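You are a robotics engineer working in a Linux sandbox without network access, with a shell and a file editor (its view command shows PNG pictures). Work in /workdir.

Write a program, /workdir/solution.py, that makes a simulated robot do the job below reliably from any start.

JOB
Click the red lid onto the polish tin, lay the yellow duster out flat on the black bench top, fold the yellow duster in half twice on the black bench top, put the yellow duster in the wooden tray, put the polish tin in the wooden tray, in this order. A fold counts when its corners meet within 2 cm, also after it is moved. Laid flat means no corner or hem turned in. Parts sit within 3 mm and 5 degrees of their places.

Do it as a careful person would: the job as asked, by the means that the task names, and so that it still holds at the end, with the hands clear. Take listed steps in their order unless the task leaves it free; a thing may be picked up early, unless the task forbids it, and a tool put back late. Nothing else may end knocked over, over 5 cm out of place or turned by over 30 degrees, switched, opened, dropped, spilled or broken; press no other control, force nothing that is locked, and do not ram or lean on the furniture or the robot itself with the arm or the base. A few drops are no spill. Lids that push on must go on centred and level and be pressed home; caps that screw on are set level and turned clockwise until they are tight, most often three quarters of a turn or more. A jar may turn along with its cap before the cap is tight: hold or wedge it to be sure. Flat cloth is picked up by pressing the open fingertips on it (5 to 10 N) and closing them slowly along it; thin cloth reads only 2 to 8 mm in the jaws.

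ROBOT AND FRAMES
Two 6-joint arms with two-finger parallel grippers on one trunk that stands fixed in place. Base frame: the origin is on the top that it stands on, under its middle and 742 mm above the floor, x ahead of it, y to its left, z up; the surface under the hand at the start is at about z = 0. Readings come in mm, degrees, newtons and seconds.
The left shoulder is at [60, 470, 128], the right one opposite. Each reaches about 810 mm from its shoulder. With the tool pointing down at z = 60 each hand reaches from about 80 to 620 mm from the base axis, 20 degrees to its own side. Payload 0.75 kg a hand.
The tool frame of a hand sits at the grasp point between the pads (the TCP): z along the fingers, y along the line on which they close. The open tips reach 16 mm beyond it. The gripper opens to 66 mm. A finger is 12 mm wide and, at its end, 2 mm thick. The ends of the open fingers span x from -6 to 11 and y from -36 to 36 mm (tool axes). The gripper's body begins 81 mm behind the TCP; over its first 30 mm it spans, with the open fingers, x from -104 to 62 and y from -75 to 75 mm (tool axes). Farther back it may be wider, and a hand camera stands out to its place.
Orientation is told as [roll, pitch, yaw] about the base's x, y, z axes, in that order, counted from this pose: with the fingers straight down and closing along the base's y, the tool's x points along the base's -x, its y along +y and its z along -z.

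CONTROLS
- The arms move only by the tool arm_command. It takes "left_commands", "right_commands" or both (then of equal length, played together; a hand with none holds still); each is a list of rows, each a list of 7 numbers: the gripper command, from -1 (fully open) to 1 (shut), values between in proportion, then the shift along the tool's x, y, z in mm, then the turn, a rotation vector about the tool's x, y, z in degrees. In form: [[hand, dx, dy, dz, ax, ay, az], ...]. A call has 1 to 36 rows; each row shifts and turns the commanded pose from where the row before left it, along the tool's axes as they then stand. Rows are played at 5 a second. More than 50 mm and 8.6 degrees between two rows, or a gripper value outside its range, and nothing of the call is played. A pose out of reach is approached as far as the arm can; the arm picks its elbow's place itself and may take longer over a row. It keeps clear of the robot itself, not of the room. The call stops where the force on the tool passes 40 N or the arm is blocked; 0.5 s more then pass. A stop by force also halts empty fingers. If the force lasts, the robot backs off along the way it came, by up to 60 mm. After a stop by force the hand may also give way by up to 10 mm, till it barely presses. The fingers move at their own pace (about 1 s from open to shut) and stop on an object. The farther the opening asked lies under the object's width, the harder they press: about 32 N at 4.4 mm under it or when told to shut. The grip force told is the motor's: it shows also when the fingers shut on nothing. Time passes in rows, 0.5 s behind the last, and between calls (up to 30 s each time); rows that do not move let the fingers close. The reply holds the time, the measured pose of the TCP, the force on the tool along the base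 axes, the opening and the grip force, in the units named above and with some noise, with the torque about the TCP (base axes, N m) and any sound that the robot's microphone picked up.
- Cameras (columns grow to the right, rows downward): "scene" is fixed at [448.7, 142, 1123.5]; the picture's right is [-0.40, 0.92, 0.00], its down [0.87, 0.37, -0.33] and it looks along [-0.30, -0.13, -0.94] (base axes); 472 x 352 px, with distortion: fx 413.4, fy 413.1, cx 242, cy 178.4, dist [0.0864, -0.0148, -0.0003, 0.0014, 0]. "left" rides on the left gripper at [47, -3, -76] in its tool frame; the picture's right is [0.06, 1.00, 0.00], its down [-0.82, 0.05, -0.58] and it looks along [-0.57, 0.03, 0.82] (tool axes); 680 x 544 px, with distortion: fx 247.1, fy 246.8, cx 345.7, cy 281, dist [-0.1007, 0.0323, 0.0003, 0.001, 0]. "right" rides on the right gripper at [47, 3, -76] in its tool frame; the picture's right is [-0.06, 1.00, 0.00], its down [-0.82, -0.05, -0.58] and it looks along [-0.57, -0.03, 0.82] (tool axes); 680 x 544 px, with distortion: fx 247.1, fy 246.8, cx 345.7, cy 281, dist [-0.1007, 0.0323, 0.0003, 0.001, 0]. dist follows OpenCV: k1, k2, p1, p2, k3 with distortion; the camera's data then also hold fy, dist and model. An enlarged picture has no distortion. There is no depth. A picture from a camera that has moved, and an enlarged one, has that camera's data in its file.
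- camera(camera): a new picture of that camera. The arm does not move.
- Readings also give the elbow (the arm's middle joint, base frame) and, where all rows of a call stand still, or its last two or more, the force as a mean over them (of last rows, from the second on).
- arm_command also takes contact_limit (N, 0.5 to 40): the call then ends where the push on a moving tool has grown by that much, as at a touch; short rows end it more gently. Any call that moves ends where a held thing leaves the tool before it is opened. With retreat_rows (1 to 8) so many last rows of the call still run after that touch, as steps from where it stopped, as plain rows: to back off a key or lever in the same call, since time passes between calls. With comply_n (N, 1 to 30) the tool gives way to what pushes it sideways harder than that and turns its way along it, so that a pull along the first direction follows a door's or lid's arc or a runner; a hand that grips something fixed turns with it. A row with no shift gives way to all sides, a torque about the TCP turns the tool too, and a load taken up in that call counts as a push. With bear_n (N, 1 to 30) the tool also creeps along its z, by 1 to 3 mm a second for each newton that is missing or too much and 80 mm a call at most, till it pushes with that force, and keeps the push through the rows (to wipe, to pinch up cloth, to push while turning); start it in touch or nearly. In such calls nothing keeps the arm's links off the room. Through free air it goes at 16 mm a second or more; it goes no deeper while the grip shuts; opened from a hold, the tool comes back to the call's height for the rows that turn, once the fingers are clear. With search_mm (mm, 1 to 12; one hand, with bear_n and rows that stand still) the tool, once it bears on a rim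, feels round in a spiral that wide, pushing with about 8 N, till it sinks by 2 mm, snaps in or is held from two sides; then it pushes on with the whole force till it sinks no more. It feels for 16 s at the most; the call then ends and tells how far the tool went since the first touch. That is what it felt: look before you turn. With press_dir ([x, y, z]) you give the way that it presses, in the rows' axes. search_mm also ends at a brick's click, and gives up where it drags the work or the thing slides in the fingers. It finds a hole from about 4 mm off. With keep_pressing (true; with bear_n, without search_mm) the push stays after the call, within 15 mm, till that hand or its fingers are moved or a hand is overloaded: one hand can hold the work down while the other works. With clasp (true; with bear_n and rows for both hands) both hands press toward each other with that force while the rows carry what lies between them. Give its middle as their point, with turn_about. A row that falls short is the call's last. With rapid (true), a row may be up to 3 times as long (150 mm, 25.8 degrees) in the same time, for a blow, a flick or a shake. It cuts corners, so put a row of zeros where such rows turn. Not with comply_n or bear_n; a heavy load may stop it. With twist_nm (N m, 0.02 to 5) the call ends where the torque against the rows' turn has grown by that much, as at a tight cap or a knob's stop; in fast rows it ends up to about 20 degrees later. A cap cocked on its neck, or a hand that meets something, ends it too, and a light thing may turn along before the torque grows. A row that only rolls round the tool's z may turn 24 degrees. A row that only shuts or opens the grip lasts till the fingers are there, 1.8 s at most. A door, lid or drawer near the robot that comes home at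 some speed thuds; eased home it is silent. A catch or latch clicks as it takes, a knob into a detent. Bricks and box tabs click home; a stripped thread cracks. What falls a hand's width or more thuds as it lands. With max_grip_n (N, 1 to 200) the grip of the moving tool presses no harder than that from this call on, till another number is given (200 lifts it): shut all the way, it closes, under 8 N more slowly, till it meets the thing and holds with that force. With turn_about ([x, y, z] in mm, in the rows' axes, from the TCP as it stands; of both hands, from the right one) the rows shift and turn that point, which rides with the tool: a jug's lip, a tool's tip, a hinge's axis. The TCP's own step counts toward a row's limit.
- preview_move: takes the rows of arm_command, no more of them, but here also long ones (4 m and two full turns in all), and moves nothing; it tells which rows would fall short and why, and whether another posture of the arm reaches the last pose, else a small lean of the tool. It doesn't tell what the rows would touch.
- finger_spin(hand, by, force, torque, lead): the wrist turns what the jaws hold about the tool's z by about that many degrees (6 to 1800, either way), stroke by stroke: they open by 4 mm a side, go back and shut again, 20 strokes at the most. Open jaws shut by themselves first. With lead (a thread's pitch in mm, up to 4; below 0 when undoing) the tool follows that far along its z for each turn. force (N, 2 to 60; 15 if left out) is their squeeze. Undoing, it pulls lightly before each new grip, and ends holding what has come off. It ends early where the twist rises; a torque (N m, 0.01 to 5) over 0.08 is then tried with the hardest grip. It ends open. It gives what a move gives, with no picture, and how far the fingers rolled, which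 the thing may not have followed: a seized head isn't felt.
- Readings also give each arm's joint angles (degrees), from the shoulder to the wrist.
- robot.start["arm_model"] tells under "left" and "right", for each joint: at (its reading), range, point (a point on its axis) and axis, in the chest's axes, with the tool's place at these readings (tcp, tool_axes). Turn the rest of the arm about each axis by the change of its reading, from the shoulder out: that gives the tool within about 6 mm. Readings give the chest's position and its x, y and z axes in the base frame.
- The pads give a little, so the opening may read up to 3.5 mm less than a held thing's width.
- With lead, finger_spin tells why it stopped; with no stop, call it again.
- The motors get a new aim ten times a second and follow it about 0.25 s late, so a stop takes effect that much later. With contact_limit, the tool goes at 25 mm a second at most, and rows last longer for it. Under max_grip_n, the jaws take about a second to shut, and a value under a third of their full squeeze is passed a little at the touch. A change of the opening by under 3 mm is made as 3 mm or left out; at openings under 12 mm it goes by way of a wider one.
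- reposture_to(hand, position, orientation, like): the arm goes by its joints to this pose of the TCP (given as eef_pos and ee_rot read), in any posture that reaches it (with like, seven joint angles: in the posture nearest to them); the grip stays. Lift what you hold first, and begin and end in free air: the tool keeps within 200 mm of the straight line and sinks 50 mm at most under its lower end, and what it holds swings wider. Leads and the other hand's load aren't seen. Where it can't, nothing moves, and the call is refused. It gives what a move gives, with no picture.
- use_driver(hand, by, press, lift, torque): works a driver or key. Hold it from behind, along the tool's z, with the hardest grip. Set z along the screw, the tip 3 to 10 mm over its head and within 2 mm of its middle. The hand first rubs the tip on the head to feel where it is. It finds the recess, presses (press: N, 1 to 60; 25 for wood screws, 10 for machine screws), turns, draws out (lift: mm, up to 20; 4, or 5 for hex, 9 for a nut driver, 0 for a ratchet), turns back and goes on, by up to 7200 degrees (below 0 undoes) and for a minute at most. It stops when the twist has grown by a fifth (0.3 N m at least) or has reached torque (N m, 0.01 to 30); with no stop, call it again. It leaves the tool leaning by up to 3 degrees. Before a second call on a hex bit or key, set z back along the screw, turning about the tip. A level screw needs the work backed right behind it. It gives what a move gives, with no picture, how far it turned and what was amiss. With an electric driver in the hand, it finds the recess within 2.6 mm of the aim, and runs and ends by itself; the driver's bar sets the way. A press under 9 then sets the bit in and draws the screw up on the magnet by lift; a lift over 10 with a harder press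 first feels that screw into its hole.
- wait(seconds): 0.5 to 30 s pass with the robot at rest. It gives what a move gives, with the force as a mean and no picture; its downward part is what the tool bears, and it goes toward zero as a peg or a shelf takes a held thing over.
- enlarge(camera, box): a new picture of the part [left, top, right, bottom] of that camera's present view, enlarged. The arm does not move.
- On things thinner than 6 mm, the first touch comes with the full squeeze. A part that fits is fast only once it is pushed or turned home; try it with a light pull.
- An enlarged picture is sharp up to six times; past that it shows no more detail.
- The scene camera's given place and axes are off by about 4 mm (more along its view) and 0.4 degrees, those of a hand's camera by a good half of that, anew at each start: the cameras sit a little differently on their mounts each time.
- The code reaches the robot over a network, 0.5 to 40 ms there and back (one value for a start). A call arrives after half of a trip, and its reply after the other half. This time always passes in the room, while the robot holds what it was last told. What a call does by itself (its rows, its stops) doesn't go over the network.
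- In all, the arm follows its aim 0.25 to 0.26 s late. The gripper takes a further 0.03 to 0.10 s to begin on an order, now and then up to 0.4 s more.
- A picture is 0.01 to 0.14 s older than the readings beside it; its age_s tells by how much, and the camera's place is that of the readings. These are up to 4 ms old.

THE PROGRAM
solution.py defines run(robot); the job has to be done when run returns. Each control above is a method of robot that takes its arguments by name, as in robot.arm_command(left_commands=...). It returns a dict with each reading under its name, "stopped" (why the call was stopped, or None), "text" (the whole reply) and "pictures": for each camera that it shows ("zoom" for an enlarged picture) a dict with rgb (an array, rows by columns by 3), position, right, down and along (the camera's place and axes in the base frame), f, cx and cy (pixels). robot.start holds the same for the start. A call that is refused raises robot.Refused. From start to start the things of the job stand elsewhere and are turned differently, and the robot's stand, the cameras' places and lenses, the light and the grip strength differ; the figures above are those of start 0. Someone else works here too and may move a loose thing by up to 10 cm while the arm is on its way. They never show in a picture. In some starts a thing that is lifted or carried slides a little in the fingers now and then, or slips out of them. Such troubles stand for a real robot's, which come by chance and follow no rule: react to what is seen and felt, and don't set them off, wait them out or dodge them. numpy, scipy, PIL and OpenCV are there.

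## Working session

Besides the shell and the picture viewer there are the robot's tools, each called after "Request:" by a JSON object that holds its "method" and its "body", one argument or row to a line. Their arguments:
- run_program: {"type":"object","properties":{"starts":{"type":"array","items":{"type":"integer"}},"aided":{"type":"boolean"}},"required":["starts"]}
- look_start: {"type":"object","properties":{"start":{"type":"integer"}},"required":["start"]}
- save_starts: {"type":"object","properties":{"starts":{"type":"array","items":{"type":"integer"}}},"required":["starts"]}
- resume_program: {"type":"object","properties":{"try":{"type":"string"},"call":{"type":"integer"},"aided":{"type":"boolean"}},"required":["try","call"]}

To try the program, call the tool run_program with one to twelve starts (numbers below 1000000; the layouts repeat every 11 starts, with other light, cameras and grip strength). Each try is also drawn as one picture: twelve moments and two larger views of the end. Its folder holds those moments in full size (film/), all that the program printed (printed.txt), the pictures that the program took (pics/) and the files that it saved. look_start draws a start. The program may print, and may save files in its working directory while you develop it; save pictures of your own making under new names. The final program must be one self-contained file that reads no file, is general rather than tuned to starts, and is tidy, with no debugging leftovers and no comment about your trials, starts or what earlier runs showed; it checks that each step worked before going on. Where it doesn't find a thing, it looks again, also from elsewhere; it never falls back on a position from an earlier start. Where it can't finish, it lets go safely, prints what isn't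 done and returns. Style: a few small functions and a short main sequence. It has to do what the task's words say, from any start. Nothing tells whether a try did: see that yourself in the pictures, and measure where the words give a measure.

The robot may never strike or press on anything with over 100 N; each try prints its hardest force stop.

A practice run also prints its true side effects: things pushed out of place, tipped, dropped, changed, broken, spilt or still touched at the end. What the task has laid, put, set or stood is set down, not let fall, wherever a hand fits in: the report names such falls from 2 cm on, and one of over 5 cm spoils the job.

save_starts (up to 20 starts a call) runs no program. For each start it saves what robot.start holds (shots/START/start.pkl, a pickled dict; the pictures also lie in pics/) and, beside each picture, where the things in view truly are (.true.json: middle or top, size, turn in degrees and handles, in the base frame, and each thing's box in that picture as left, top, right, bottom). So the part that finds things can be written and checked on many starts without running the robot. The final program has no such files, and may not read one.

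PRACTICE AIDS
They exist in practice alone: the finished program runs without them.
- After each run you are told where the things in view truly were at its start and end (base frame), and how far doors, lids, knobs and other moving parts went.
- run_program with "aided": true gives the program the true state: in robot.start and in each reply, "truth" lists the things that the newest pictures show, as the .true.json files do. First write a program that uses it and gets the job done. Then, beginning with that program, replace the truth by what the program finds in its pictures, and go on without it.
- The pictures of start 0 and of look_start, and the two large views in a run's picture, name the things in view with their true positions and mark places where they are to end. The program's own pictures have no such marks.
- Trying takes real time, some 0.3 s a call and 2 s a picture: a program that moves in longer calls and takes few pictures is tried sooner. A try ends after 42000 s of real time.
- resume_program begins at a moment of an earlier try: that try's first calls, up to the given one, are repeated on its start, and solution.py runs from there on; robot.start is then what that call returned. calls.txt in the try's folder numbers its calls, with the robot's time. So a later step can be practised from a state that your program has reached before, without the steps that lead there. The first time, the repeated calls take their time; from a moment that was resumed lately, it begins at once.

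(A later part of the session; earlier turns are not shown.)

```bash
cd /workdir && cat src/j_edge.py src/k_fold.py
```

```text
# ---------------------------------------------------------------- taking the duster by its faces, at the bench's front

LIP = 24.0  # how far the duster is slid over the front, so that a finger gets under it
# The way of that finger's tip: how far beyond the front, how high, and the opening.
SHOVEL = (36, 60, 66), (36, -25, 66), (9, -25, 66), (12, -10, 66), (11, 2, 66), (5, 11, 66), (4, 10, 44), (3, 9, 22), (3, 8, 0)
# Its way when a hem is let go: how far ahead, how high, the share of the hand's tilt, and the opening.
RELEASE = (-1, 16, 0.9, 22), (-6, 34, 0.6, 28), (-8, 90, 0, 28)
Station = namedtuple("Station", "tip way tilt opening", defaults=[0.0])  # of a hand's front fingertip, tilted outward along a way


def find_front(rig):
    """The x at which the dark bench ends ahead of the robot; None if it does not end within easy reach."""
    picture, grid = rig.look_at(vec(400, 0, 0), 110), Map((400, 0), 60, 0.5)
    shade, bare = grid.draw(picture, np.float32(picture["rgb"].min(2)), np.float32(~coloured(picture, *YELLOW)))
    rise = np.diff(gaussian_filter1d(np.median(shade * bare + 50 * (1 - bare), axis=0), 3))
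    edge = grid.place((rise.argmax() + 0.5, grid.size / 2))
    return min(edge[0], on_level(picture, project(picture, edge), -28)[0, 0]) if rise.max() > 3 else None


def crossings(points, spot, line):
    """Where a line through a spot inside the outline enters and leaves it."""
    ahead, close = (points - spot) @ line, np.abs((points - spot) @ np.cross(line, Z)) < 12
    return [spot + np.median(ahead[close & (ahead * sign > 0)]) * line for sign in (-1, 1)]


def side_toward(points, way):
    """The way in which that side of a rectangular outline faces which is turned most nearly to a given way."""
    box = frame(points)
    return max(unit(box - np.roll(box, 1, 0)), key=lambda normal: normal @ way)


def slide(rig, hand, start, goal, twist=0.0):
    """Press the open fingers on the folded duster and slide it to a goal, turning it by an angle. True if it was still there."""
    yaw, steps = outward(hand, goal) - twist / 2, int(max(norm(goal - start) / 12, abs(twist) / 7)) + 2
    path = [tipped(start + share * (goal - start) + 4 * Z, aim(yaw + share * twist)) for share in np.r_[0, 0, 0, 0, np.linspace(0, 1, steps), 1]]
    if not (reachable(hand, *path[0]) and reachable(hand, *path[-1])):
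        raise Trouble("the folded duster is out of reach")
    hover(rig, {hand: raised(path[0], 8)}, WIDEST, 6)
    there = undisturbed(rig)
    if there:
        rig.move({hand: [path[0]]}, pace=8)
        landed = at(rig.pose(hand)[0] - path[0][0], 0)
        rig.nudge({hand: path}, bear_n=5, keep_pressing=True)
        point, rot = rig.pose(hand)
        rig.nudge({hand: [(point, rot)] + [(at(path[-1][0] + landed, point[2]), rot)] * 2}, bear_n=5)
    rig.lift([hand], 60)
    return there


def bring_to_front(rig, points, way, length, lane=None):
    """Slide the folded duster till the side that faces along a way juts out over the front, at y = lane if given. Its outline.

    What juts out sags, so it is reckoned from the opposite side and the duster's length.
    """
    for _ in range(5):
        way, middle = side_toward(points, way), frame(points).mean(0)
        edge, twist = crossings(points, middle, way)[0] + length * way, -bearing(way)
        goal = vec(rig.front + LIP, middle[1] if lane is None else lane, 0)
        if abs(edge[0] - goal[0]) < 4.5 and abs(edge[1] - goal[1]) < 12 and abs(twist) < 3.5:
            break
        behind = max(78, edge[0] - rig.front + 50)
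        if slide(rig, rig.near, edge - behind * way, goal - behind * X, twist):
            way = X
        points = survey(rig, 6)
    return points


def holds_at_front(rig, points):
    """For each hand, the place on the bench's front where it takes the duster, and how far that is from the duster's side."""
    way, holds = side_toward(points, X), {}
    inner = crossings(points, frame(points).mean(0), way)[1] - 32 * way
    for hand, inset in ((rig.far, 18), (rig.near, 23)):
        out = np.cross(Z, way) * side(hand)
        spot = crossings(points, inner, out)[1] - inset * out
        holds[hand] = spot + (rig.front - spot[0]) / way[0] * way
    return holds


def shovelling(hold, tilt):
    return [Station(hold + vec(beyond, 0, z), X, tilt, opening) for beyond, z, opening in SHOVEL]


def letting_go(last):
    return [Station(last.tip + ahead * last.way + (z - 13) * Z, last.way, share * last.tilt, opening) for ahead, z, share, opening in RELEASE]


def posed(hand, station, lean):
    """The pose and opening of a hand at a station, where it leans away from the other hand."""
    rot = turn(station.tilt * np.cross(Z, station.way)) @ aim(bearing(station.way) - 90 * side(hand) * np.sign(station.way[0]), lean)
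    return *tipped(station.tip - station.opening / 2 * rot[:, 1] * np.sign(rot[:, 1] @ station.way), rot), station.opening


def within_reach(hand, point, rot):
    """Whether a pose is reached with the wrist bent, and neither close to the shoulder nor at full stretch."""
    wrist = point - TOOL * rot[:, 2] - SHOULDER[hand]
    return norm(wrist[:2]) > 105 and norm(wrist) < 598 and has_room(point, rot) and reachable(hand, point, rot) and inverse(hand, point, rot)[4] > 14


def lean_pairs(courses):
    """The pairs of leans with which the hands can pass their stations side by side."""
    leans = [[lean for lean in range(11, 49, 2) if all(within_reach(hand, *posed(hand, station, lean)[:2]) for station in courses[hand])] for hand in HANDS]
    apart = norm(courses["left"][0].tip - courses["right"][0].tip)
    return [vec(*pair) for pair in product(*leans) if apart + sum(97 * np.sin(a) - 104 * np.cos(a) for a in np.radians(pair)) > 19]


def part(plans, start, stop=None):
    return {hand: poses[start:stop] for hand, poses in plans.items()}


def plan_courses(courses, middle):
    """The poses in which both hands pass their stations; None if they cannot. Their leans may change a little at the middle station."""
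    options = [(a, b) for a, b in product(lean_pairs(part(courses, 0, middle)), lean_pairs(part(courses, middle))) if np.abs(a - b).max() < 15]
    if not options:
        return None
    before, after = min(options, key=lambda option: np.abs(option[0] - option[1]).sum() + np.max(option) + 0.1 * np.sum(option))
    return {hand: [posed(hand, station, (before if k < middle else after)[i]) for k, station in enumerate(courses[hand])] for i, hand in enumerate(HANDS)}


def take_by_faces(rig, plans):
    """Bring a finger of each hand up under the jutting duster, and shut the hands. True if both hold it; else they let go again."""
    rig.swing({hand: poses[0] for hand, poses in plans.items()})
    rig.move(part(plans, 1, 2), pace=20, ease=True)
    rig.settle({hand: poses[1] for hand, poses in plans.items()})
    if undisturbed(rig) and rig.move(part(plans, 2, 3), pace=10) and rig.move(part(plans, 3, 6), pace=6, contact_limit=24):
        rig.move(part(plans, 6, len(SHOVEL)), pace=6, rest=2)
        if all(holds_cloth(rig, hand) for hand in HANDS):
            return True
    rig.move({hand: [(rig.pose(hand)[0] + vec(4, 0, 0), rig.pose(hand)[1], 30)] * 2 + [poses[1], poses[0]] for hand, poses in plans.items()}, pace=14)
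    return False


# ---------------------------------------------------------------- folding the duster

# The way of the fingertips that lay one end of the strip on the other: the share of the way, how high, and the hands' tilt.
ARC = (0.12, 46, 30), (0.32, 95, 16), (0.52, 126, 4), (0.68, 110, -8), (0.84, 65, -18), (0.96, 27, -18), (1, 13, -18)


def fold(rig, ends, insets, way, crease, drag, pinch, lean=0, stretch=0, tilt=0):
    """Pinch the cloth's middle line near both ends (far hand first), lift it so that the halves hang together, and lay them along a way.

    The crease comes to lie at the given place, once the loose ends have been drawn straight over a length `drag`.
    """
    line = unit(ends[1] - ends[0])
    ahead = np.cross(line, Z) * np.sign(np.cross(line, Z) @ (way + 0.5 * X))
    drape = Drape(sum(ends) / 2, ahead, wrap(bearing(way) - bearing(ahead)), crease - (SIDE / 2 + drag) * way, SIDE / 2, drag)
    spots = {rig.far: ends[0] + insets[0] * line, rig.near: ends[1] - insets[1] * line}
    plans = {hand: first(plan_hand(hand, drape._replace(tilt=share * tilt), spot, bearing(ahead), yaw, pinch.opening, stretch, lean=lean)
                         for share in (1, 0.5, 0) for yaw in yaws_for(hand, spot, bearing(ahead))) for hand, spot in spots.items()}
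    return all(plans.values()) and lift_and_lay(rig, plans, pinch)


def fold_once(rig, points, wider):
    """Fold the flat duster into a strip whose crease faces the tray."""
    s, pairs = side(rig.near), by_hand(rig, squared(points))
    middle, line = sum(pairs.values()).mean(0) / 2, unit(pairs[rig.near].mean(0) - pairs[rig.far].mean(0))
    return fold(rig, crossings(points, middle, line), (9, 9), -s * Y, vec(BACK + SIDE / 2, 13 * s, 0), 50, Pinch(47 + wider, 10), tilt=28)


def fold_again(rig, points, wider):
    """Fold the strip into a square whose new crease faces the robot. The middle line stands square on the strip's open edge."""
    s, (a, b) = side(rig.near), by_hand(rig, corners(points))[rig.near]
    line = unit(np.cross(a - b, Z)) * np.sign(np.cross(a - b, Z)[1] * s)
    ends = crossings(points, (a + b) / 2 - SIDE / 4 * line, line)
    return fold(rig, ends, (10, 14), -X, vec(170, 68 * s, 0), 165, Pinch(46 + wider, 21, 28, layers=(FOUR_LAYERS[0], np.inf)), lean=30, stretch=-4, tilt=12)


def turn_over(rig, points):
    """Take the strip's front end by its faces and lay it on the rear end. True if both hands held it."""
    points = bring_to_front(rig, points, X, SIDE)
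    way, holds = side_toward(points, X), holds_at_front(rig, points)

    def course(hold, tilt, steepest):
        start, rear = hold + 7 * X, crossings(points, hold - 100 * way, way)[0]
        end = rear + (SIDE + 9 - (start - rear) @ way) * way
        arc = [Station(start + share * (end - start) + z * Z, way, max(angle, steepest)) for share, z, angle in ARC]
        return shovelling(hold, tilt) + arc + letting_go(arc[-1])

    plans = first(plan_courses({hand: course(hold, tilt, steepest) for hand, hold in holds.items()}, len(SHOVEL) + 2)
                  for tilt in (45, 40, 35) for steepest in (-18, -12, -6))
    if not (plans and take_by_faces(rig, plans)):
        return False
    follow(rig, part(plans, len(SHOVEL), -len(RELEASE)), 16)
    rig.settle({hand: poses[-len(RELEASE) - 1] for hand, poses in plans.items()}, 2.5, 1)
    rig.move(part(plans, -len(RELEASE)), pace=12)
    return True


def is_strip(points, slack=0):
    return is_folded(points, SIDE, SIDE / 2, slack)


def is_packet(points, slack=0):
    return is_folded(points, SIDE / 2, SIDE / 2, slack)


def fold_twice(rig, points):
    """Make both folds, trying again where a pinch has left the duster as it was. Its outline, or None if a fold went wrong."""
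    for step, before, after in ((fold_once, is_flat, is_strip), (fold_again, is_strip, is_packet)):
        for wider in (0, 4, 8, 2):
            step(rig, points, wider)
            points = survey(rig, 6)
            if not before(points, 12):
                break
        if not after(points):
            return None
    return points


def unfold(rig):
    """Undo the folds, the last one first, by lifting the top layer by its hem. How often the duster was lifted."""
    lifts = 0
    for wider in (0, 3, 6):
        points = survey(rig, 6)
        points += FLOOR * Z * (points[:, 1].mean() * side(rig.far) > 60)
        hem, pinch = X if cover(points) < 0.31 else side(rig.near) * Y, Pinch(48 + wider, 10)
        found = cover(points) < 0.8 and first(plan_sheet(rig, points, edge, drape, pinch.opening, 12)
                                              for _, edge, drape in choices(rig, points, np.zeros(3), 0)[:12] if drape.facing @ hem > 0.8)
        if not found:
            break
        lifts += lift_and_lay(rig, found[0], pinch)
    return lifts
```

```bash
cd /workdir && cat src/l_tray.py src/m_main.py dev/e33.py dev/full.py
```

```text
# ---------------------------------------------------------------- the tray

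FLOOR, INNER = 6.0, vec(153, 113)  # the height of the tray's floor, and half its inner length and width
Tray = namedtuple("Tray", "middle length across")  # `length` points ahead, `across` away from where the duster is folded
Berth = namedtuple("Berth", "middle way run_up")  # where the duster is laid, along which way, and how much earlier it touches down
SCOOP, BITE = Pinch(52, 9, 14, layers=FOUR_LAYERS, gap=20), 36.0  # the folded duster is held so far from its last crease
# The way of the fingertips that hold it, on the bench and then in the tray: how far ahead, how high, the hands' tilt, the share of the run-up.
ASCENT = (SCOOP.opening / 2, 7, 6, 0), (0, 45, 6, 0), (-14, 110, 6, 0), (-20, 170, 10, 0)
DESCENT = (-169, 166, 20, 1), (-169, 142, 20, 1), (-139, 118, 20, 1), (-109, 103, 20, 1), (-73, 76, 16, 0.5), (-36, 41, 10, 0), (-12, 18, 6, 0), (0, 12, 3, 0)
LEAVING = (12, 12, 0, 0), (25, 12, 0, 0), (28, 30, 0, 0), (28, 90, 0, 0)


def locate_tray(rig):
    park(rig)
    middle, angle = search(rig, find_tray, "tray")
    length = heading(angle) * np.sign(heading(angle)[0])
    return Tray(middle, length, np.cross(length, Z) * side(rig.near))


def room_in(tray, points):
    """How far the outermost of the points lies inside the tray's walls."""
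    return (INNER - np.abs((points - tray.middle) @ np.column_stack([tray.length, tray.across]))).min()


def plan_carrier(hand, hold, middle, crease, berth, lean):
    """The poses in which a hand gathers up its end of the crease, rises, lays the duster in a berth and leaves; None if it cannot."""
    end = berth.middle + turn(wrap(bearing(berth.way) - bearing(crease)) * Z) @ (hold - middle)
    poses = [reaching(hand, place + (ahead - share * berth.run_up) * way + z * Z, yaw, (yaw,), (lean,), None, tilt * np.cross(Z, way))
             for place, way, course in ((hold, crease, ASCENT), (end, berth.way, DESCENT + LEAVING))
             for yaw in [bearing(way) + 90 * side(hand)] for ahead, z, tilt, share in course]
    if not all(poses) or min(norm((backed(pose, TOOL)[0] - SHOULDER[hand])[:2]) for pose in poses) < 105:
        return None
    return Plan(poses[0], poses[1:len(ASCENT) + 1], poses[len(ASCENT) + 1:-4], [(*pose, width) for pose, width in zip(poses[-4:], (30, 56, 56, 56))])


def plan_carry(rig, points, crease, berths, deeper):
    """The poses in which both hands take the folded duster by its last crease to one of the berths, leaning as evenly as they can."""
    holds, middle = {}, frame(points).mean(0)
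    for hand, inset in ((rig.far, 16 + deeper / 4), (rig.near, 23 + deeper / 2)):
        out = np.cross(crease, Z) * side(hand)
        edge = crossings(points, crossings(points, middle, crease)[1] - 32 * crease, out)[1]
        holds[hand] = crossings(points, edge - 35 * out, crease)[1] + (35 - inset) * out - (BITE + deeper) * crease
    plans = ({hand: plan_carrier(hand, holds[hand], middle, crease, berth, lean if hand == rig.near else 62 + deeper / 2 - lean) for hand in HANDS}
             for lean in range(32, 52, 3) for berth in berths)
    return first(plan for plan in plans if all(plan.values()))


def berths_in(rig, tray):
    """Berths that leave one end of the tray free. Where the tray stands far back, the loose ends are drawn in over its front rim."""
    places = ((50, 36), (60, 30)) if tray.middle[0] < 110 else ((20, 0), (-20, 0))
    return [Berth(at(tray.middle + along * tray.length - aside * tray.across, FLOOR), turn(angle * side(rig.near) * Z) @ -tray.length, run_up)
            for along, run_up in places for aside, angle in ((0, 0), (10, 0), (5, 6), (20, 0), (13, 6), (0, -6), (6, 12))]


def lane_beside(rig, tray):
    """The y at which the folded duster lies at the bench's front: as far toward the tray as leaves room between them."""
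    square = [vec(rig.front + LIP - behind, aside, 0) for behind in range(0, 157, 26) for aside in (-78, 78)]
    return next(y for y in np.arange(30, -400, -5) * side(rig.far) if max(room_in(tray, point + y * Y) for point in square) < -22)


# The way of the fingertips that hold the crease: how far ahead of where they take it, or short of where they leave it, how high, and their tilt.
HOIST = (-5, 50, 32), (-40, 120, 14), (-70, 176, 0)
LOWER = (160, 172, -10), (160, 148, -10), (135, 124, -14), (105, 103, -18), (70, 76, -22), (34, 41, -27), (12, 20, -30), (0, 13, -30)


def places_in(rig, tray):
    """Places for the folded duster that leave one end of the tray free, each with the way along which it is laid."""
    return [(at(tray.middle + along * tray.length - aside * tray.across, FLOOR), sign * turn(angle * side(rig.near) * Z) @ tray.length)
            for aside, angle in ((0, 0), (12, 0), (5, 7), (5, -7), (20, 0), (5, 13), (5, -13))
            for along in sorted((-40, -22, 22, 36), key=lambda along: abs(tray.middle[0] + along - 180)) for sign in (1, -1)]


def carry_by_faces(rig, points, tray):
    """Take the folded duster by the crease that juts out over the front, and lay it in the tray. True if both hands held it."""
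    facing, middle, holds = side_toward(points, X), frame(points).mean(0), holds_at_front(rig, points)

    def course(hold, place, way, tilt, share):
        ahead, aside = np.array([facing, np.cross(Z, facing)]) @ (hold + 7 * X - middle)
        end = place + ahead * way + aside * np.cross(Z, way) * np.sign(way[0])
        up = [Station(hold + vec(beyond, 0, z), X, angle) for beyond, z, angle in HOIST]
        down = [Station(end - short * way + z * Z, -way, share * angle) for short, z, angle in LOWER]
        return shovelling(hold, tilt) + up + down + letting_go(down[-1])

    hung = len(SHOVEL) + len(HOIST)
    plans = first(plan_courses({hand: course(hold, *place, tilt, share) for hand, hold in holds.items()}, hung)
                  for tilt, share in ((45, 1), (45, 0.5), (38, 0.7), (35, 0.2)) for place in places_in(rig, tray))
    if not (plans and take_by_faces(rig, plans)):
        return False
    follow(rig, part(plans, len(SHOVEL), hung + 1), 28, rest=3)
    follow(rig, part(plans, hung + 1, -len(RELEASE)), 24)
    rig.move(part(plans, -len(RELEASE)), pace=12)
    return True


def put_in_tray(rig, points):
    """Lay the folded duster into the tray with both hands. True if it lies there, still folded."""
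    crease = -X
    for attempt in range(7):
        tray, middle, crease = locate_tray(rig), frame(points).mean(0), side_toward(points, crease)
        if room_in(tray, points) > -3:
            return True
        if room_in(tray, middle) > 30:
            slide(rig, rig.far, at(middle, FLOOR), at(tray.middle + 35 * tray.length, FLOOR))
        elif plans := plan_carry(rig, points, crease, berths_in(rig, tray), 4 * (attempt % 3)):
            lift_and_lay(rig, plans, SCOOP, middle)
        else:
            slide(rig, rig.near, middle, vec(250, 70 * side(rig.near), 0))
        points = survey(rig, 10)
        if not is_packet(points, 3):
            break
    return False


def pack_tin(rig):
    """Stand the tin in the free end of the tray; the near hand first passes it to where the far one can reach it."""
    for _ in range(8):
        tray, tin, points = locate_tray(rig), find_tin(rig), survey(rig, 10)
        if room_in(tray, tin) > 22:
            return
        if norm((tin - SHOULDER[rig.far])[:2]) < 565:
            places = [tray.middle + along * tray.length + across * tray.across for along in (-108, 108) for across in (-45, 0, 45)]
            move_tin(rig, rig.far, tin, at(min(places, key=lambda place: depth(points, place)), FLOOR), 44)
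        else:
            move_tin(rig, rig.near, tin, vec(260, 25 * side(rig.near), 0), 12)
    raise Trouble("the tin is not in the tray")


# ---------------------------------------------------------------- the job

def pack_duster(rig):
    """Lay the duster out, fold it twice and put it in the tray, beginning anew wherever the folds are spoilt."""
    clear_bench(rig)
    lifts = 0
    while True:
        packet = fold_twice(rig, lay_out(rig, lifts))
        if packet is not None and put_in_tray(rig, packet):
            return
        lifts = unfold(rig)


def give_up(rig):
    """Bring whatever is held down to the bench, and let go of it."""
    for hand in HANDS:
        point, rot = rig.pose(hand)
        if rig.opening[hand] == 0 and holds_cloth(rig, hand):
            rig.move({hand: [(at(point, TIP + 3), rot)]}, pace=8, contact_limit=8)
            rig.grip([hand], WIDEST)


STEPS = (("the lid is not on the tin", close_tin),
         ("the duster is not folded and in the tray", pack_duster),
         ("the tin is not in the tray", pack_tin))


def run(robot):
    rig, left = Rig(robot), list(STEPS)
    try:
        get_ready(rig)
        while left:
            left[0][1](rig)
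            left.pop(0)
    except (Trouble, robot.Refused) as trouble:
        print(f"Stopped, as {trouble}:", "; ".join(name for name, _ in left))
        give_up(rig)
    park(rig)
CAP = 1e9
def snap(rig, tag, cameras=(), half=170):
    for c in cameras: keep(f'{N[0]:02d}{tag}_{c}', rig.look(c))
    if cameras: keep(f'{N[0]:02d}{tag}_zoom', rig.look_at(at(rig.pose('left')[0] + rig.pose('right')[0], 0) / 2, half))
    rig.look('scene'); dust(rig, f"{tag} {now(rig)} tips {[np.round(fingertips(rig.pose(h)), 1).tolist() for h in HANDS]} w={[rig.width(h) for h in HANDS]}")
for name in 'slide turn_over carry_by_faces take_by_faces'.split(): told(name)
S = dict(k=0)
@hooked('part')
def _(old, plans, start, stop=None):
    S['k'] = (start, stop); return old(plans, start, stop)
@hooked('move', Rig)
def _(old, rig, paths, *a, **k):
    tag, S['k'] = S['k'], 0; out = old(rig, paths, *a, **k)
    names = {(2, 3): 'a_under', (3, 6): 'b_raised', (6, 9): 'c_shut', (9, -3): 'e_down', (9, 13): 'd_hang', (13, -3): 'e_down'}
    if tag in names: log('   goal', [np.round(fingertips(p[-1][:2]), 1).tolist() for p in (paths[h] for h in HANDS)]); snap(rig, names[tag], HANDS)
    return out
@hooked('plan_courses')
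def _(old, courses, k):
    out = old(courses, k); S['k'] = 0
    if out: log('   plan', {h: (c[0].tilt, c[-5].tilt, [round(np.degrees(np.arcsin(abs(out[h][i][1][:, 2] @ np.cross(c[i].way, Z))))) for i in (0, -1)], c[4].tip, c[-5].tip, round(bearing(c[-1].way))) for h, c in courses.items()})
    return out
def run(robot):
    rig = begin(robot); log('T', time.time()); rig.front = find_front(rig) or 406; log('front', rig.front)
    points = survey(rig, 6); crease = -X
    if cover(points) > 0.4:
        turn_over(rig, points); points = survey(rig, 6); crease = X
    if cover(points) < 0.3:
        tray = locate_tray(rig)
        points = bring_to_front(rig, points, crease, norm(np.subtract(*crossings(points, frame(points).mean(0), side_toward(points, crease)))), lane_beside(rig, tray))
        carry_by_faces(rig, points, tray); survey(rig, 10)
    log('T', time.time())
CAP = 1e9
for name in 'put_lid_on press_lid move_tin fetch draw_out fold_once fold_again slide put_in_tray bring_over unfold lay_out'.split(): told(name)
@hooked('survey')
def _(old, rig, *a):
    if not a and rig.reading['time_s'] > CAP: raise Trouble('time is up')
    return old(rig, *a)
@hooked('plan_sheet')
def _(old, rig, points, edge, drape, *a):
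    out = old(rig, points, edge, drape, *a)
    if out: log(f"> sheet {'-x' if drape.drag == 70 else '+x' if drape.drag < 50 else '*x'} twist {drape.twist:.0f} length {edge.length:.0f} worth {edge.worth:.2f}")
    return out
@hooked('undisturbed')
def _(old, rig):
    out = old(rig)
    if not out: log('   DISTURBED', now(rig))
    return out
@hooked('locate_tray')
def _(old, rig):
    t = old(rig); log('   tray', t.middle, round(bearing(t.length)), (truth(rig, 'wooden tray') or {}).get('centre')); return t
@hooked('find_tin')
def _(old, rig):
    t = old(rig); log('   tin', now(rig), t, (truth(rig, 'polish tin lid') or {}).get('centre')); return t
@hooked('follow')
def _(old, rig, paths, pace, rest=0):
    old(rig, paths, pace, rest)
    if rest and norm(np.subtract(*[p[-1][0] for p in paths.values()])) < 400: keep(f'{N[0]:02d}hang', rig.look(rig.near)); dust(rig, f'hang w={[rig.width(h) for h in HANDS]}')
@hooked('press_and_shut')
def _(old, rig, draws, pinch):
    old(rig, draws, pinch)
    if pinch.layers[0]: log('   shut', now(rig), pinch.opening, {h: rig.width(h) for h in draws})
@hooked('nudge', Rig)
def _(old, rig, paths, **k):
    old(rig, paths, **k)
    if k == {'bear_n': 5}: log('   slid, off by', *[rig.pose(h)[0] - p[-1][0] for h, p in paths.items()])
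@hooked('tug')
def _(old, rig, pulls):
    log(f'> tug {now(rig)}', *[f"{h} {'stroke' if o else 'pull'} at {fingertips(p)[:2]} way {w[:2]} lean {np.degrees(np.arccos(-p[1][2, 2])):.0f};" for h, (p, w, o) in pulls.items()]); old(rig, pulls)
@hooked('survey')
def _(old, rig, *a):
    points = old(rig, *a)
    if cover(points) > 0.88: log('   flaws', [(int(c.place[0]), int(c.place[1]), round(c.short), bool(c.sharp)) for c in whole_square(points)])
    return points
@hooked('tauten')
def _(old, rig, hand, plan):
    a = {h: fingertips(rig.pose(h)) for h in HANDS}; w = [rig.width(h) for h in HANDS]; F = [rig.reading[h + '_ft_force'] for h in HANDS]; t = rig.reading['time_s']
    out = old(rig, hand, plan)
    log(f"   tauten {now(rig)} took {rig.reading['time_s'] - t:.1f} slack {plan.slack:.0f} apart {norm(a['left'] - a['right']):.0f} moved", *[fingertips(rig.pose(h)) - a[h] for h in (rig.near, rig.far)],
        'w', w, [rig.width(h) for h in HANDS], 'F', F, [rig.reading[h + '_ft_force'] for h in HANDS], 'replanned', out is not plan)
    if 'truth' in rig.reading: keep(f'{N[0]:02d}taut', rig.look(rig.far)); dust(rig, 'taut')
    return out
```

Request:
{"method": "resume_program", "body": {
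  "try": "054_start210",
  "call": 256,
  "aided": true
}}

```text
start 210: the program ran to its end; ended at 412 s after 99 calls; force stops 0; side effects: none; picture: runs/059_start210/film.png
truly, at the start (base frame, mm): polish tin middle [333.0, -314.0, 18.0], turned 115.0 degrees; polish tin lid middle [254.0, -461.0, 7.0], turned 87.0 degrees; yellow duster middle [-141.0, -60.0, 23.0], its own corners [[-80.0, -84.0, 1.0], [-99.0, 50.0, 2.0], [-107.0, -101.0, 10.0], [-190.0, -171.0, 1.0]], 22% lying open; black bench top top [90.0, 0.0, 0.0], turned 90.0 degrees; wooden tray top [145.0, 232.0, 6.0], turned 97.0 degrees; wooden tray middle [145.0, 232.0, 14.0], turned 97.0 degrees
truly, at the end (base frame, mm): polish tin middle [283.0, -536.0, 18.0], turned 76.0 degrees; polish tin lid middle [283.0, -536.0, 33.0], turned 85.0 degrees; yellow duster middle [204.0, 236.0, 9.0], its own corners [[149.0, 150.0, 14.0], [134.0, 153.0, 12.0], [137.0, 152.0, 9.0], [144.0, 158.0, 7.0]], 27% lying open; black bench top top [90.0, 0.0, 0.0], turned 90.0 degrees; wooden tray top [166.0, 233.0, 6.0], turned 94.0 degrees; wooden tray middle [166.0, 233.0, 14.0], turned 94.0 degrees
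```

```bash
cd /workdir && cat src/c_rig.py src/d_setup.py src/g_shape.py
```

```text
# ---------------------------------------------------------------- the robot

def row(a, b, opening):
    """The row of an arm command that leads from pose a to pose b."""
    return [round(float(v), 4) for v in (1 - 2 * opening / WIDEST, *a[1].T @ (b[0] - a[0]), *turn_between(a[1], b[1]))]


class Rig:
    """The two arms and three cameras, moved and read in true coordinates."""

    PLAY = vec(0.33, 0.46, 0.42, 0.15, 0.12, 0.25)  # how far friction keeps each joint behind its command

    def __init__(self, robot):
        self.robot, self.reading, self.calibration = robot, dict(robot.start), Calibration()
        self.command, self.heard = {hand: self.joints(hand) for hand in HANDS}, ""
        self.opening = {hand: WIDEST if self.width(hand) > 60 else 0.0 for hand in HANDS}
        self.scene = self.tagged("scene", robot.start["pictures"].get("scene") or robot.camera(camera="scene")["pictures"]["scene"])

    def read_pose(self, hand):
        rot = Rotation.from_euler("xyz", self.reading[hand + "_ee_rot"], degrees=True).as_matrix() @ FINGERS_DOWN
        return vec(*self.reading[hand + "_eef_pos"]), rot

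    def joints(self, hand):
        roll = self.reading[hand + "_joint angles"][4] * (-1 if hand == "left" else 1)
        return inverse(hand, *self.read_pose(hand), roll)

    def pose(self, hand):
        return self.calibration.true_pose(hand, self.joints(hand))

    def width(self, hand):
        return self.reading[hand + "_gripper_width"]

    def tagged(self, camera, picture):
        point, rot = (np.zeros(3), np.eye(3)) if camera == "scene" else self.read_pose(camera)
        mount = rot.T @ (picture["position"] - point), rot.T @ camera_axes(picture)
        joints = None if camera == "scene" else self.joints(camera)
        return self.calibration.correct({**picture, "camera": camera, "mount": mount, "joints": joints})

    def look(self, camera):
        reply = self.robot.camera(camera=camera)
        self.reading.update(reply)
        picture = self.tagged(camera, reply["pictures"][camera])
        if camera == "scene":
            self.scene = picture
        return picture

    def look_at(self, middle, half):
        """The scene camera's enlarged picture of a square of the bench."""
        scene = self.calibration.correct(self.scene)
        pixels = project(scene, [middle + half * heading(angle) for angle in range(0, 360, 45)])
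        size = vec(*scene["rgb"].shape[1::-1])
        low = np.clip(pixels.min(0), 0, size - 24)
        box = [int(v) for v in (*low, *np.clip(pixels.max(0), low + 24, size))]
        return self.tagged("scene", self.robot.enlarge(camera="scene", box=box)["pictures"]["zoom"])

    def play(self, tracks, rest=0, **options):
        """Send each hand along its track of (joint angles, opening), one entry a row. True if nothing stopped it."""
        rows, ends = {}, {}
        for hand, track in tracks.items():
            before, rows[hand] = self.joints(hand), []
            lag, pose = self.command[hand] - before, forward(hand, self.command[hand])
            for q, opening in track:
                lag, before = np.clip(lag + 5 * wrap(q - before), -self.PLAY, self.PLAY), q
                last, pose = pose, forward(hand, q + lag)
                rows[hand].append(row(last, pose, opening))
            rows[hand] += [row(pose, pose, track[-1][1])] * rest
            ends[hand], self.opening[hand] = before + lag, track[-1][1]
        finished = self.send(rows, **options)
        for hand in tracks:
            lag = np.clip(wrap(ends[hand] - self.joints(hand)), -self.PLAY, self.PLAY)
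            self.command[hand] = self.joints(hand) + lag * finished
        return finished

    def send(self, rows, **options):
        steps = np.concatenate(list(rows.values()))
        if norm(steps[:, 1:4]).max() > 49.5 or norm(steps[:, 4:]).max() > 8.5:
            options["rapid"] = True
        for first in range(0, len(next(iter(rows.values()))), 36):
            self.reading.update(self.robot.arm_command(**{hand + "_commands": r[first:first + 36] for hand, r in rows.items()}, **options))
            self.heard += " ".join(line for line in self.reading["text"].splitlines() if line.startswith("heard"))
            if self.reading["stopped"]:
                return False
        return True

    def move(self, paths, pace=45.0, ease=False, rest=0, **options):
        """Move hands together in straight lines through their poses, at `pace` mm a row. A third entry sets the opening."""
        now = {hand: (*self.pose(hand), self.opening[hand]) for hand in paths}
        tracks = {hand: [(self.joints(hand), None)] for hand in paths}
        for goals in zip(*paths.values()):
            goals = {hand: (*goal, now[hand][2])[:3] for hand, goal in zip(paths, goals)}
            twist = {hand: turn_between(now[hand][1], goals[hand][1]) for hand in paths}
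            length = max(max(norm(goals[hand][0] - now[hand][0]) / pace, norm(twist[hand]) / max(pace / 4, 6)) for hand in paths)
            shares = np.linspace(0, 1, int(np.ceil(length * (1.3 if ease else 1) + 1e-6)) + 1)[1:]
            for share in shares - np.sin(2 * np.pi * shares) / 10 if ease else shares:
                for hand, (point, rot, _) in now.items():
                    pose = point + share * (goals[hand][0] - point), rot @ turn(share * twist[hand])
                    tracks[hand].append((self.calibration.joints_for(hand, *pose, tracks[hand][-1][0][3]), goals[hand][2]))
            now = goals
        return self.play({hand: track[1:] for hand, track in tracks.items()}, rest, **options)

    def swing(self, goals, pace=70.0, rest=0):
        """Move hands together to their poses by turning each joint evenly, for long ways through free air."""
        starts = {hand: self.joints(hand) for hand in goals}
        ends = {hand: self.calibration.joints_for(hand, *goal[:2]) for hand, goal in goals.items()}
        length = 1.0
        for hand in goals:
            poses = [forward(hand, q) for q in np.linspace(starts[hand], ends[hand], 9)]
            for (a, rot_a), (b, rot_b) in zip(poses, poses[1:]):
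                length = max(length, 8 * norm(b - a) / pace, 32 * norm(turn_between(rot_a, rot_b)) / pace)
        shares = np.linspace(0, 1, int(np.ceil(length)) + 2)[1:]
        shares -= np.sin(2 * np.pi * shares) / 16
        return self.play({hand: [(starts[hand] + share * (ends[hand] - starts[hand]), (*goal, self.opening[hand])[2]) for share in shares]
                          for hand, goal in goals.items()}, rest)

    def settle(self, goals, within=2.0, tries=3):
        """Correct the hands' poses till they are within so many mm of their goals. True if they are."""
        for left in range(tries, -1, -1):
            off = {hand: [goal] for hand, goal in goals.items() if norm(self.pose(hand)[0] - goal[0]) > within}
            if not off or not left:
                return not off
            self.move(off)

    def nudge(self, paths, **options):
        """Move hands by the steps between their poses, one a row: for hands that press on something and lag their command."""
        rows = {}
        for hand, path in paths.items():
            read = [forward(hand, self.calibration.joints_for(hand, *pose[:2], self.joints(hand)[3])) for pose in path]
            openings = [(*pose, self.opening[hand])[2] for pose in path[1:]]
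            rows[hand], self.opening[hand] = [row(*step) for step in zip(read, read[1:], openings)], openings[-1]
        self.send(rows, **options)
        self.command.update({hand: self.joints(hand) for hand in paths})

    def grip(self, hands, opening, rows=1, **options):
        """Set the fingers' opening and stand still for so many rows."""
        self.opening.update({hand: opening for hand in hands})
        self.send({hand: [[1 - 2 * opening / WIDEST] + [0] * 6] * rows for hand in hands}, **options)

    def lift(self, hands, way=24):
        """Take hands that have been pressing straight up."""
        self.nudge({hand: [raised(self.pose(hand), z) for z in np.linspace(0, way, 4)] for hand in hands})


# ---------------------------------------------------------------- getting ready

def side(hand):
    return 1 if hand == "left" else -1


def parked(hand):
    return vec(280, 490 * side(hand), 220), aim(0), WIDEST


def rise(rig, height=130.0):
    """Bring hands that are low straight up."""
    low = {hand: [(at(point, height), rot)] for hand in HANDS for point, rot in [rig.pose(hand)] if point[2] < height - 30}
    for hand, [(point, rot)] in low.items():
        if not reachable(hand, point, rot):
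            low[hand] = [(point - 50 * heading(outward(hand, point)), rot)]
    if low:
        rig.move(low)


def park(rig, rest=0):
    rise(rig)
    away = {hand: parked(hand) for hand in HANDS if norm(rig.pose(hand)[0] - parked(hand)[0]) > 20 or rig.opening[hand] < WIDEST}
    if away:
        rig.swing(away, rest=rest)


def tour(rig):
    """Pictures of the free part of the bench, from many postures and with all cameras."""
    s = side(rig.near)
    stops = {rig.near: [(300, 320, 230, 0, 0, 0), (260, 220, 150, -70, 0, 0), (290, 80, 150, -60, 0, 0), (260, 60, 280, 0, 25, 0),
                        (210, 130, 160, 0, 45, 0), (230, 170, 170, 30, 35, 70), (240, 200, 150, 70, 0, 0), (280, 260, 200, 20, -20, 20)],
             rig.far: [(270, -60, 250, 0, 10, 0), (260, 0, 150, -60, 0, 0), (250, 20, 170, -20, 35, -50), (250, 130, 150, 0, 40, 0),
                       (250, 60, 280, 20, 35, 0), (250, 20, 150, 60, 10, 0), (290, -20, 190, 30, 30, 50)]}
    pictures = [rig.look_at(vec(x, y * s, 0), 130) for x, y in ((250, 30), (250, 250), (120, 150))]
    for hand in stops:
        for x, y, z, yaw, tilt, toward in stops[hand]:
            point = vec(x, y * s, z)
            rig.swing({hand: (point, aim(outward(hand, point) - s * yaw, tilt, outward(hand, point) - s * toward))}, rest=2)
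            pictures.append(rig.look(hand))
        rig.swing({hand: parked(hand)})
    return pictures


def calibrate(rig):
    pictures = []
    for _ in range(2):
        pictures += tour(rig)
        rig.calibration, shared = fit_calibration(pictures, vec(220, 130 * side(rig.near)))
        if min(shared.values()) > 100:
            return
    raise Trouble("the cameras do not agree on where the bench is")


def get_ready(rig):
    """The duster is worked on beside the tray: the hand on that side is the near one, the hand on the tray's side the far one."""
    park(rig, rest=2)
    tray, _ = search(rig, find_tray, "tray")
    rig.near, rig.far = HANDS if tray[1] < 0 else HANDS[::-1]
    park(rig)
    calibrate(rig)


# ---------------------------------------------------------------- the duster's shape

SIDE = 314.0  # the duster's side
Edge = namedtuple("Edge", "worth a b length")  # a stretch of the outline, counter-clockwise from a to b
Corner = namedtuple("Corner", "place out tip short sharp")  # where it belongs, its way out, the outline's tip there and its state


def evened(points):
    """An outline made counter-clockwise and smooth, with a point every 2 mm."""
    points = gaussian_filter1d(points[::1 if cv2.contourArea(np.float32(points[:, :2]), True) > 0 else -1], 1.0, axis=0, mode="wrap")
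    way = np.r_[0, np.cumsum(norm(np.diff(points, axis=0)))]
    return np.column_stack([np.interp(np.arange(0, way[-1], 2), way, column) for column in (points * vec(1, 1, 0)).T])


def survey(rig, z=3.0):
    """With the hands out of the way, the duster's outline."""
    park(rig, rest=2)
    rough = search(rig, lambda picture: find_duster(picture, z), "duster")
    middle, radius = cv2.minEnclosingCircle(np.float32(rough[:, :2]))
    points = find_duster(rig.look_at(at(middle, 0), radius + 35), z)
    return evened(rough if points is None or area(points) < 0.6 * area(rough) else points)


def undisturbed(rig):
    """Whether the scene camera shows no duster where its last picture showed bare bench."""
    before = rig.scene
    bare = cv2.erode(np.uint8((before["rgb"].max(2) < 140) & ~coloured(before, *YELLOW)), disc(2)) > 0
    return (coloured(rig.look("scene"), *YELLOW) & bare).sum() < 150


def cover(points):
    """The share of the whole duster's area that an outline holds."""
    return area(points) / SIDE ** 2


def bends(points, reach):
    """How far the outline turns at each point, seen over so many mm to either side."""
    before, after = points - np.roll(points, reach // 2, 0), np.roll(points, -reach // 2, 0) - points
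    return wrap(bearing(after.T) - bearing(before.T))


def kinks(points):
    """The numbers of the points at which the outline turns, and how much each looks like a corner of the duster."""
    bend = bends(points, 16)
    found = np.flatnonzero((np.abs(bend) == maximum_filter1d(np.abs(bend), 13, mode="wrap")) & (np.abs(bend) > 22))
    legs = np.minimum(*(norm(points[np.roll(found, step)] - points[found]) for step in (1, -1)))
    square = np.interp(bends(points, 40)[found], (52, 78, 95, 135), (0, 1, 1, 0))
    return found, square * np.interp(bend[found], (40, 68), (0, 1)) * np.interp(legs, (30, 80), (0.6, 1))


def edge_along(stretch, likeness):
    """A stretch of the outline, worth the more the longer and straighter it is and the more its ends look like corners."""
    a, b = stretch[0], stretch[-1]
    length = norm(b - a)
    wave = np.abs((stretch - a) @ np.cross(unit(b - a), Z)).max()
    if length > SIDE + 14:
        a, b = (a, a + (b - a) * 280 / length) if likeness[0] > likeness[1] else (b + (a - b) * 280 / length, b)
        likeness, length = [0.5 * max(likeness), 0], 280
    whole = min(likeness) > 0.4 and length > SIDE - 30
    worth = length / SIDE * (0.2 + sum(likeness)) * (0.15 + np.exp(-(wave / (8 + 0.04 * length)) ** 2))
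    return Edge(worth, a, b, min(length + 10, SIDE - 3) if whole else length)


def edges(points):
    """The stretches between kinks of the outline that two hands can take."""
    found, likeness = kinks(points)
    stretches = {(i, j): np.roll(points, -found[i], 0)[:(found[j] - found[i]) % len(points) + 1] for i, j in permutations(range(len(found)), 2)}
    return [edge_along(stretch, likeness[list(ends)]) for ends, stretch in stretches.items()
            if norm(stretch[-1] - stretch[0]) > max(135, 1.5 * len(stretch))]


def frame(points):
    """The corners of the smallest rectangle round an outline."""
    return np.column_stack([cv2.boxPoints(cv2.minAreaRect(np.float32(points[:, :2]))), np.zeros(4)])


def corners(points):
    """The four points of a roughly rectangular outline that reach farthest into the corners of its frame."""
    box = frame(points)
    ways = unit(box - np.roll(box, 1, 0)) + unit(box - np.roll(box, -1, 0))
    return points[(points @ ways.T).argmax(0)]


def by_hand(rig, quad):
    """The corners of a rectangle in pairs, by the hand on whose side they lie."""
    return dict(zip((rig.far, rig.near), np.split(quad[np.argsort(quad[:, 1] * side(rig.near))], 2)))


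def sides(quad):
    return norm(quad - np.roll(quad, 1, 0))


def squared(points):
    """The points at which the straightened sides of a roughly rectangular outline meet."""
    quad, lines = corners(points), []
    for a, b in zip(quad, np.roll(quad, 1, 0)):
        along, aside = (points - a) @ (b - a) / norm(b - a) ** 2, (points - a) @ np.cross(unit(b - a), Z)
        dx, dy, x, y = cv2.fitLine(np.float32(points[(abs(along - 0.5) < 0.36) & (abs(aside) < 50), :2]), cv2.DIST_HUBER, 0, 0.01, 0.01)[:, 0]
        lines.append(np.cross(vec(x, y, 1), vec(x + dx, y + dy, 1)))
    meetings = np.cross(lines, np.roll(lines, 1, 0))
    return meetings / meetings[:, 2:] - Z


def whole_square(points):
    """The corners of the whole duster, laid over a nearly flat outline. The tip of one that is turned in is not sharp."""
    quad, bend, found = squared(points), bends(points, 20), []
    angle = np.degrees(np.angle((((quad - quad.mean(0)) @ [1, 1j, 0]) ** 4).sum())) / 4
    for out in map(heading, angle + np.arange(0, 360, 90)):
        place = quad.mean(0) + SIDE / np.sqrt(2) * out
        k = (points @ out - 100 * (np.abs((points - place) @ np.cross(out, Z)) > 16)).argmax()
        found.append(Corner(place, out, points[k], (place - points[k]) @ out, bend[k] > 56))
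    return found


def flaw(corner):
    return max(corner.short, 0) + 10 * (not corner.sharp)


def flawed_sides(points):
    """The sides of a nearly flat duster, worth the more the better their corners lie: turned-in corners open as they trail."""
    square = whole_square(points)
    return [Edge(0.2 + np.exp(-(flaw(a) + flaw(b)) / 40), a.place, b.place, SIDE - 3) for a, b in zip(square, square[1:] + square[:1])]


def is_flat(points, slack=0):
    """Whether the outline is the whole square, with no corner or hem missing."""
    return cover(points) > 0.965 and sides(squared(points)).min() > SIDE - 14 and max(map(flaw, whole_square(points))) < 15 + slack


def is_folded(points, length, width, slack=0):
    """Whether the outline fills a rectangle no larger than well met corners make it."""
    excess = np.sort(sides(frame(points))[:2]) - (width, length)
    return np.abs(excess).max() < 14 + slack and excess.sum() < 16.5 + slack and area(points) > (0.9 - slack / 200) * length * width
```

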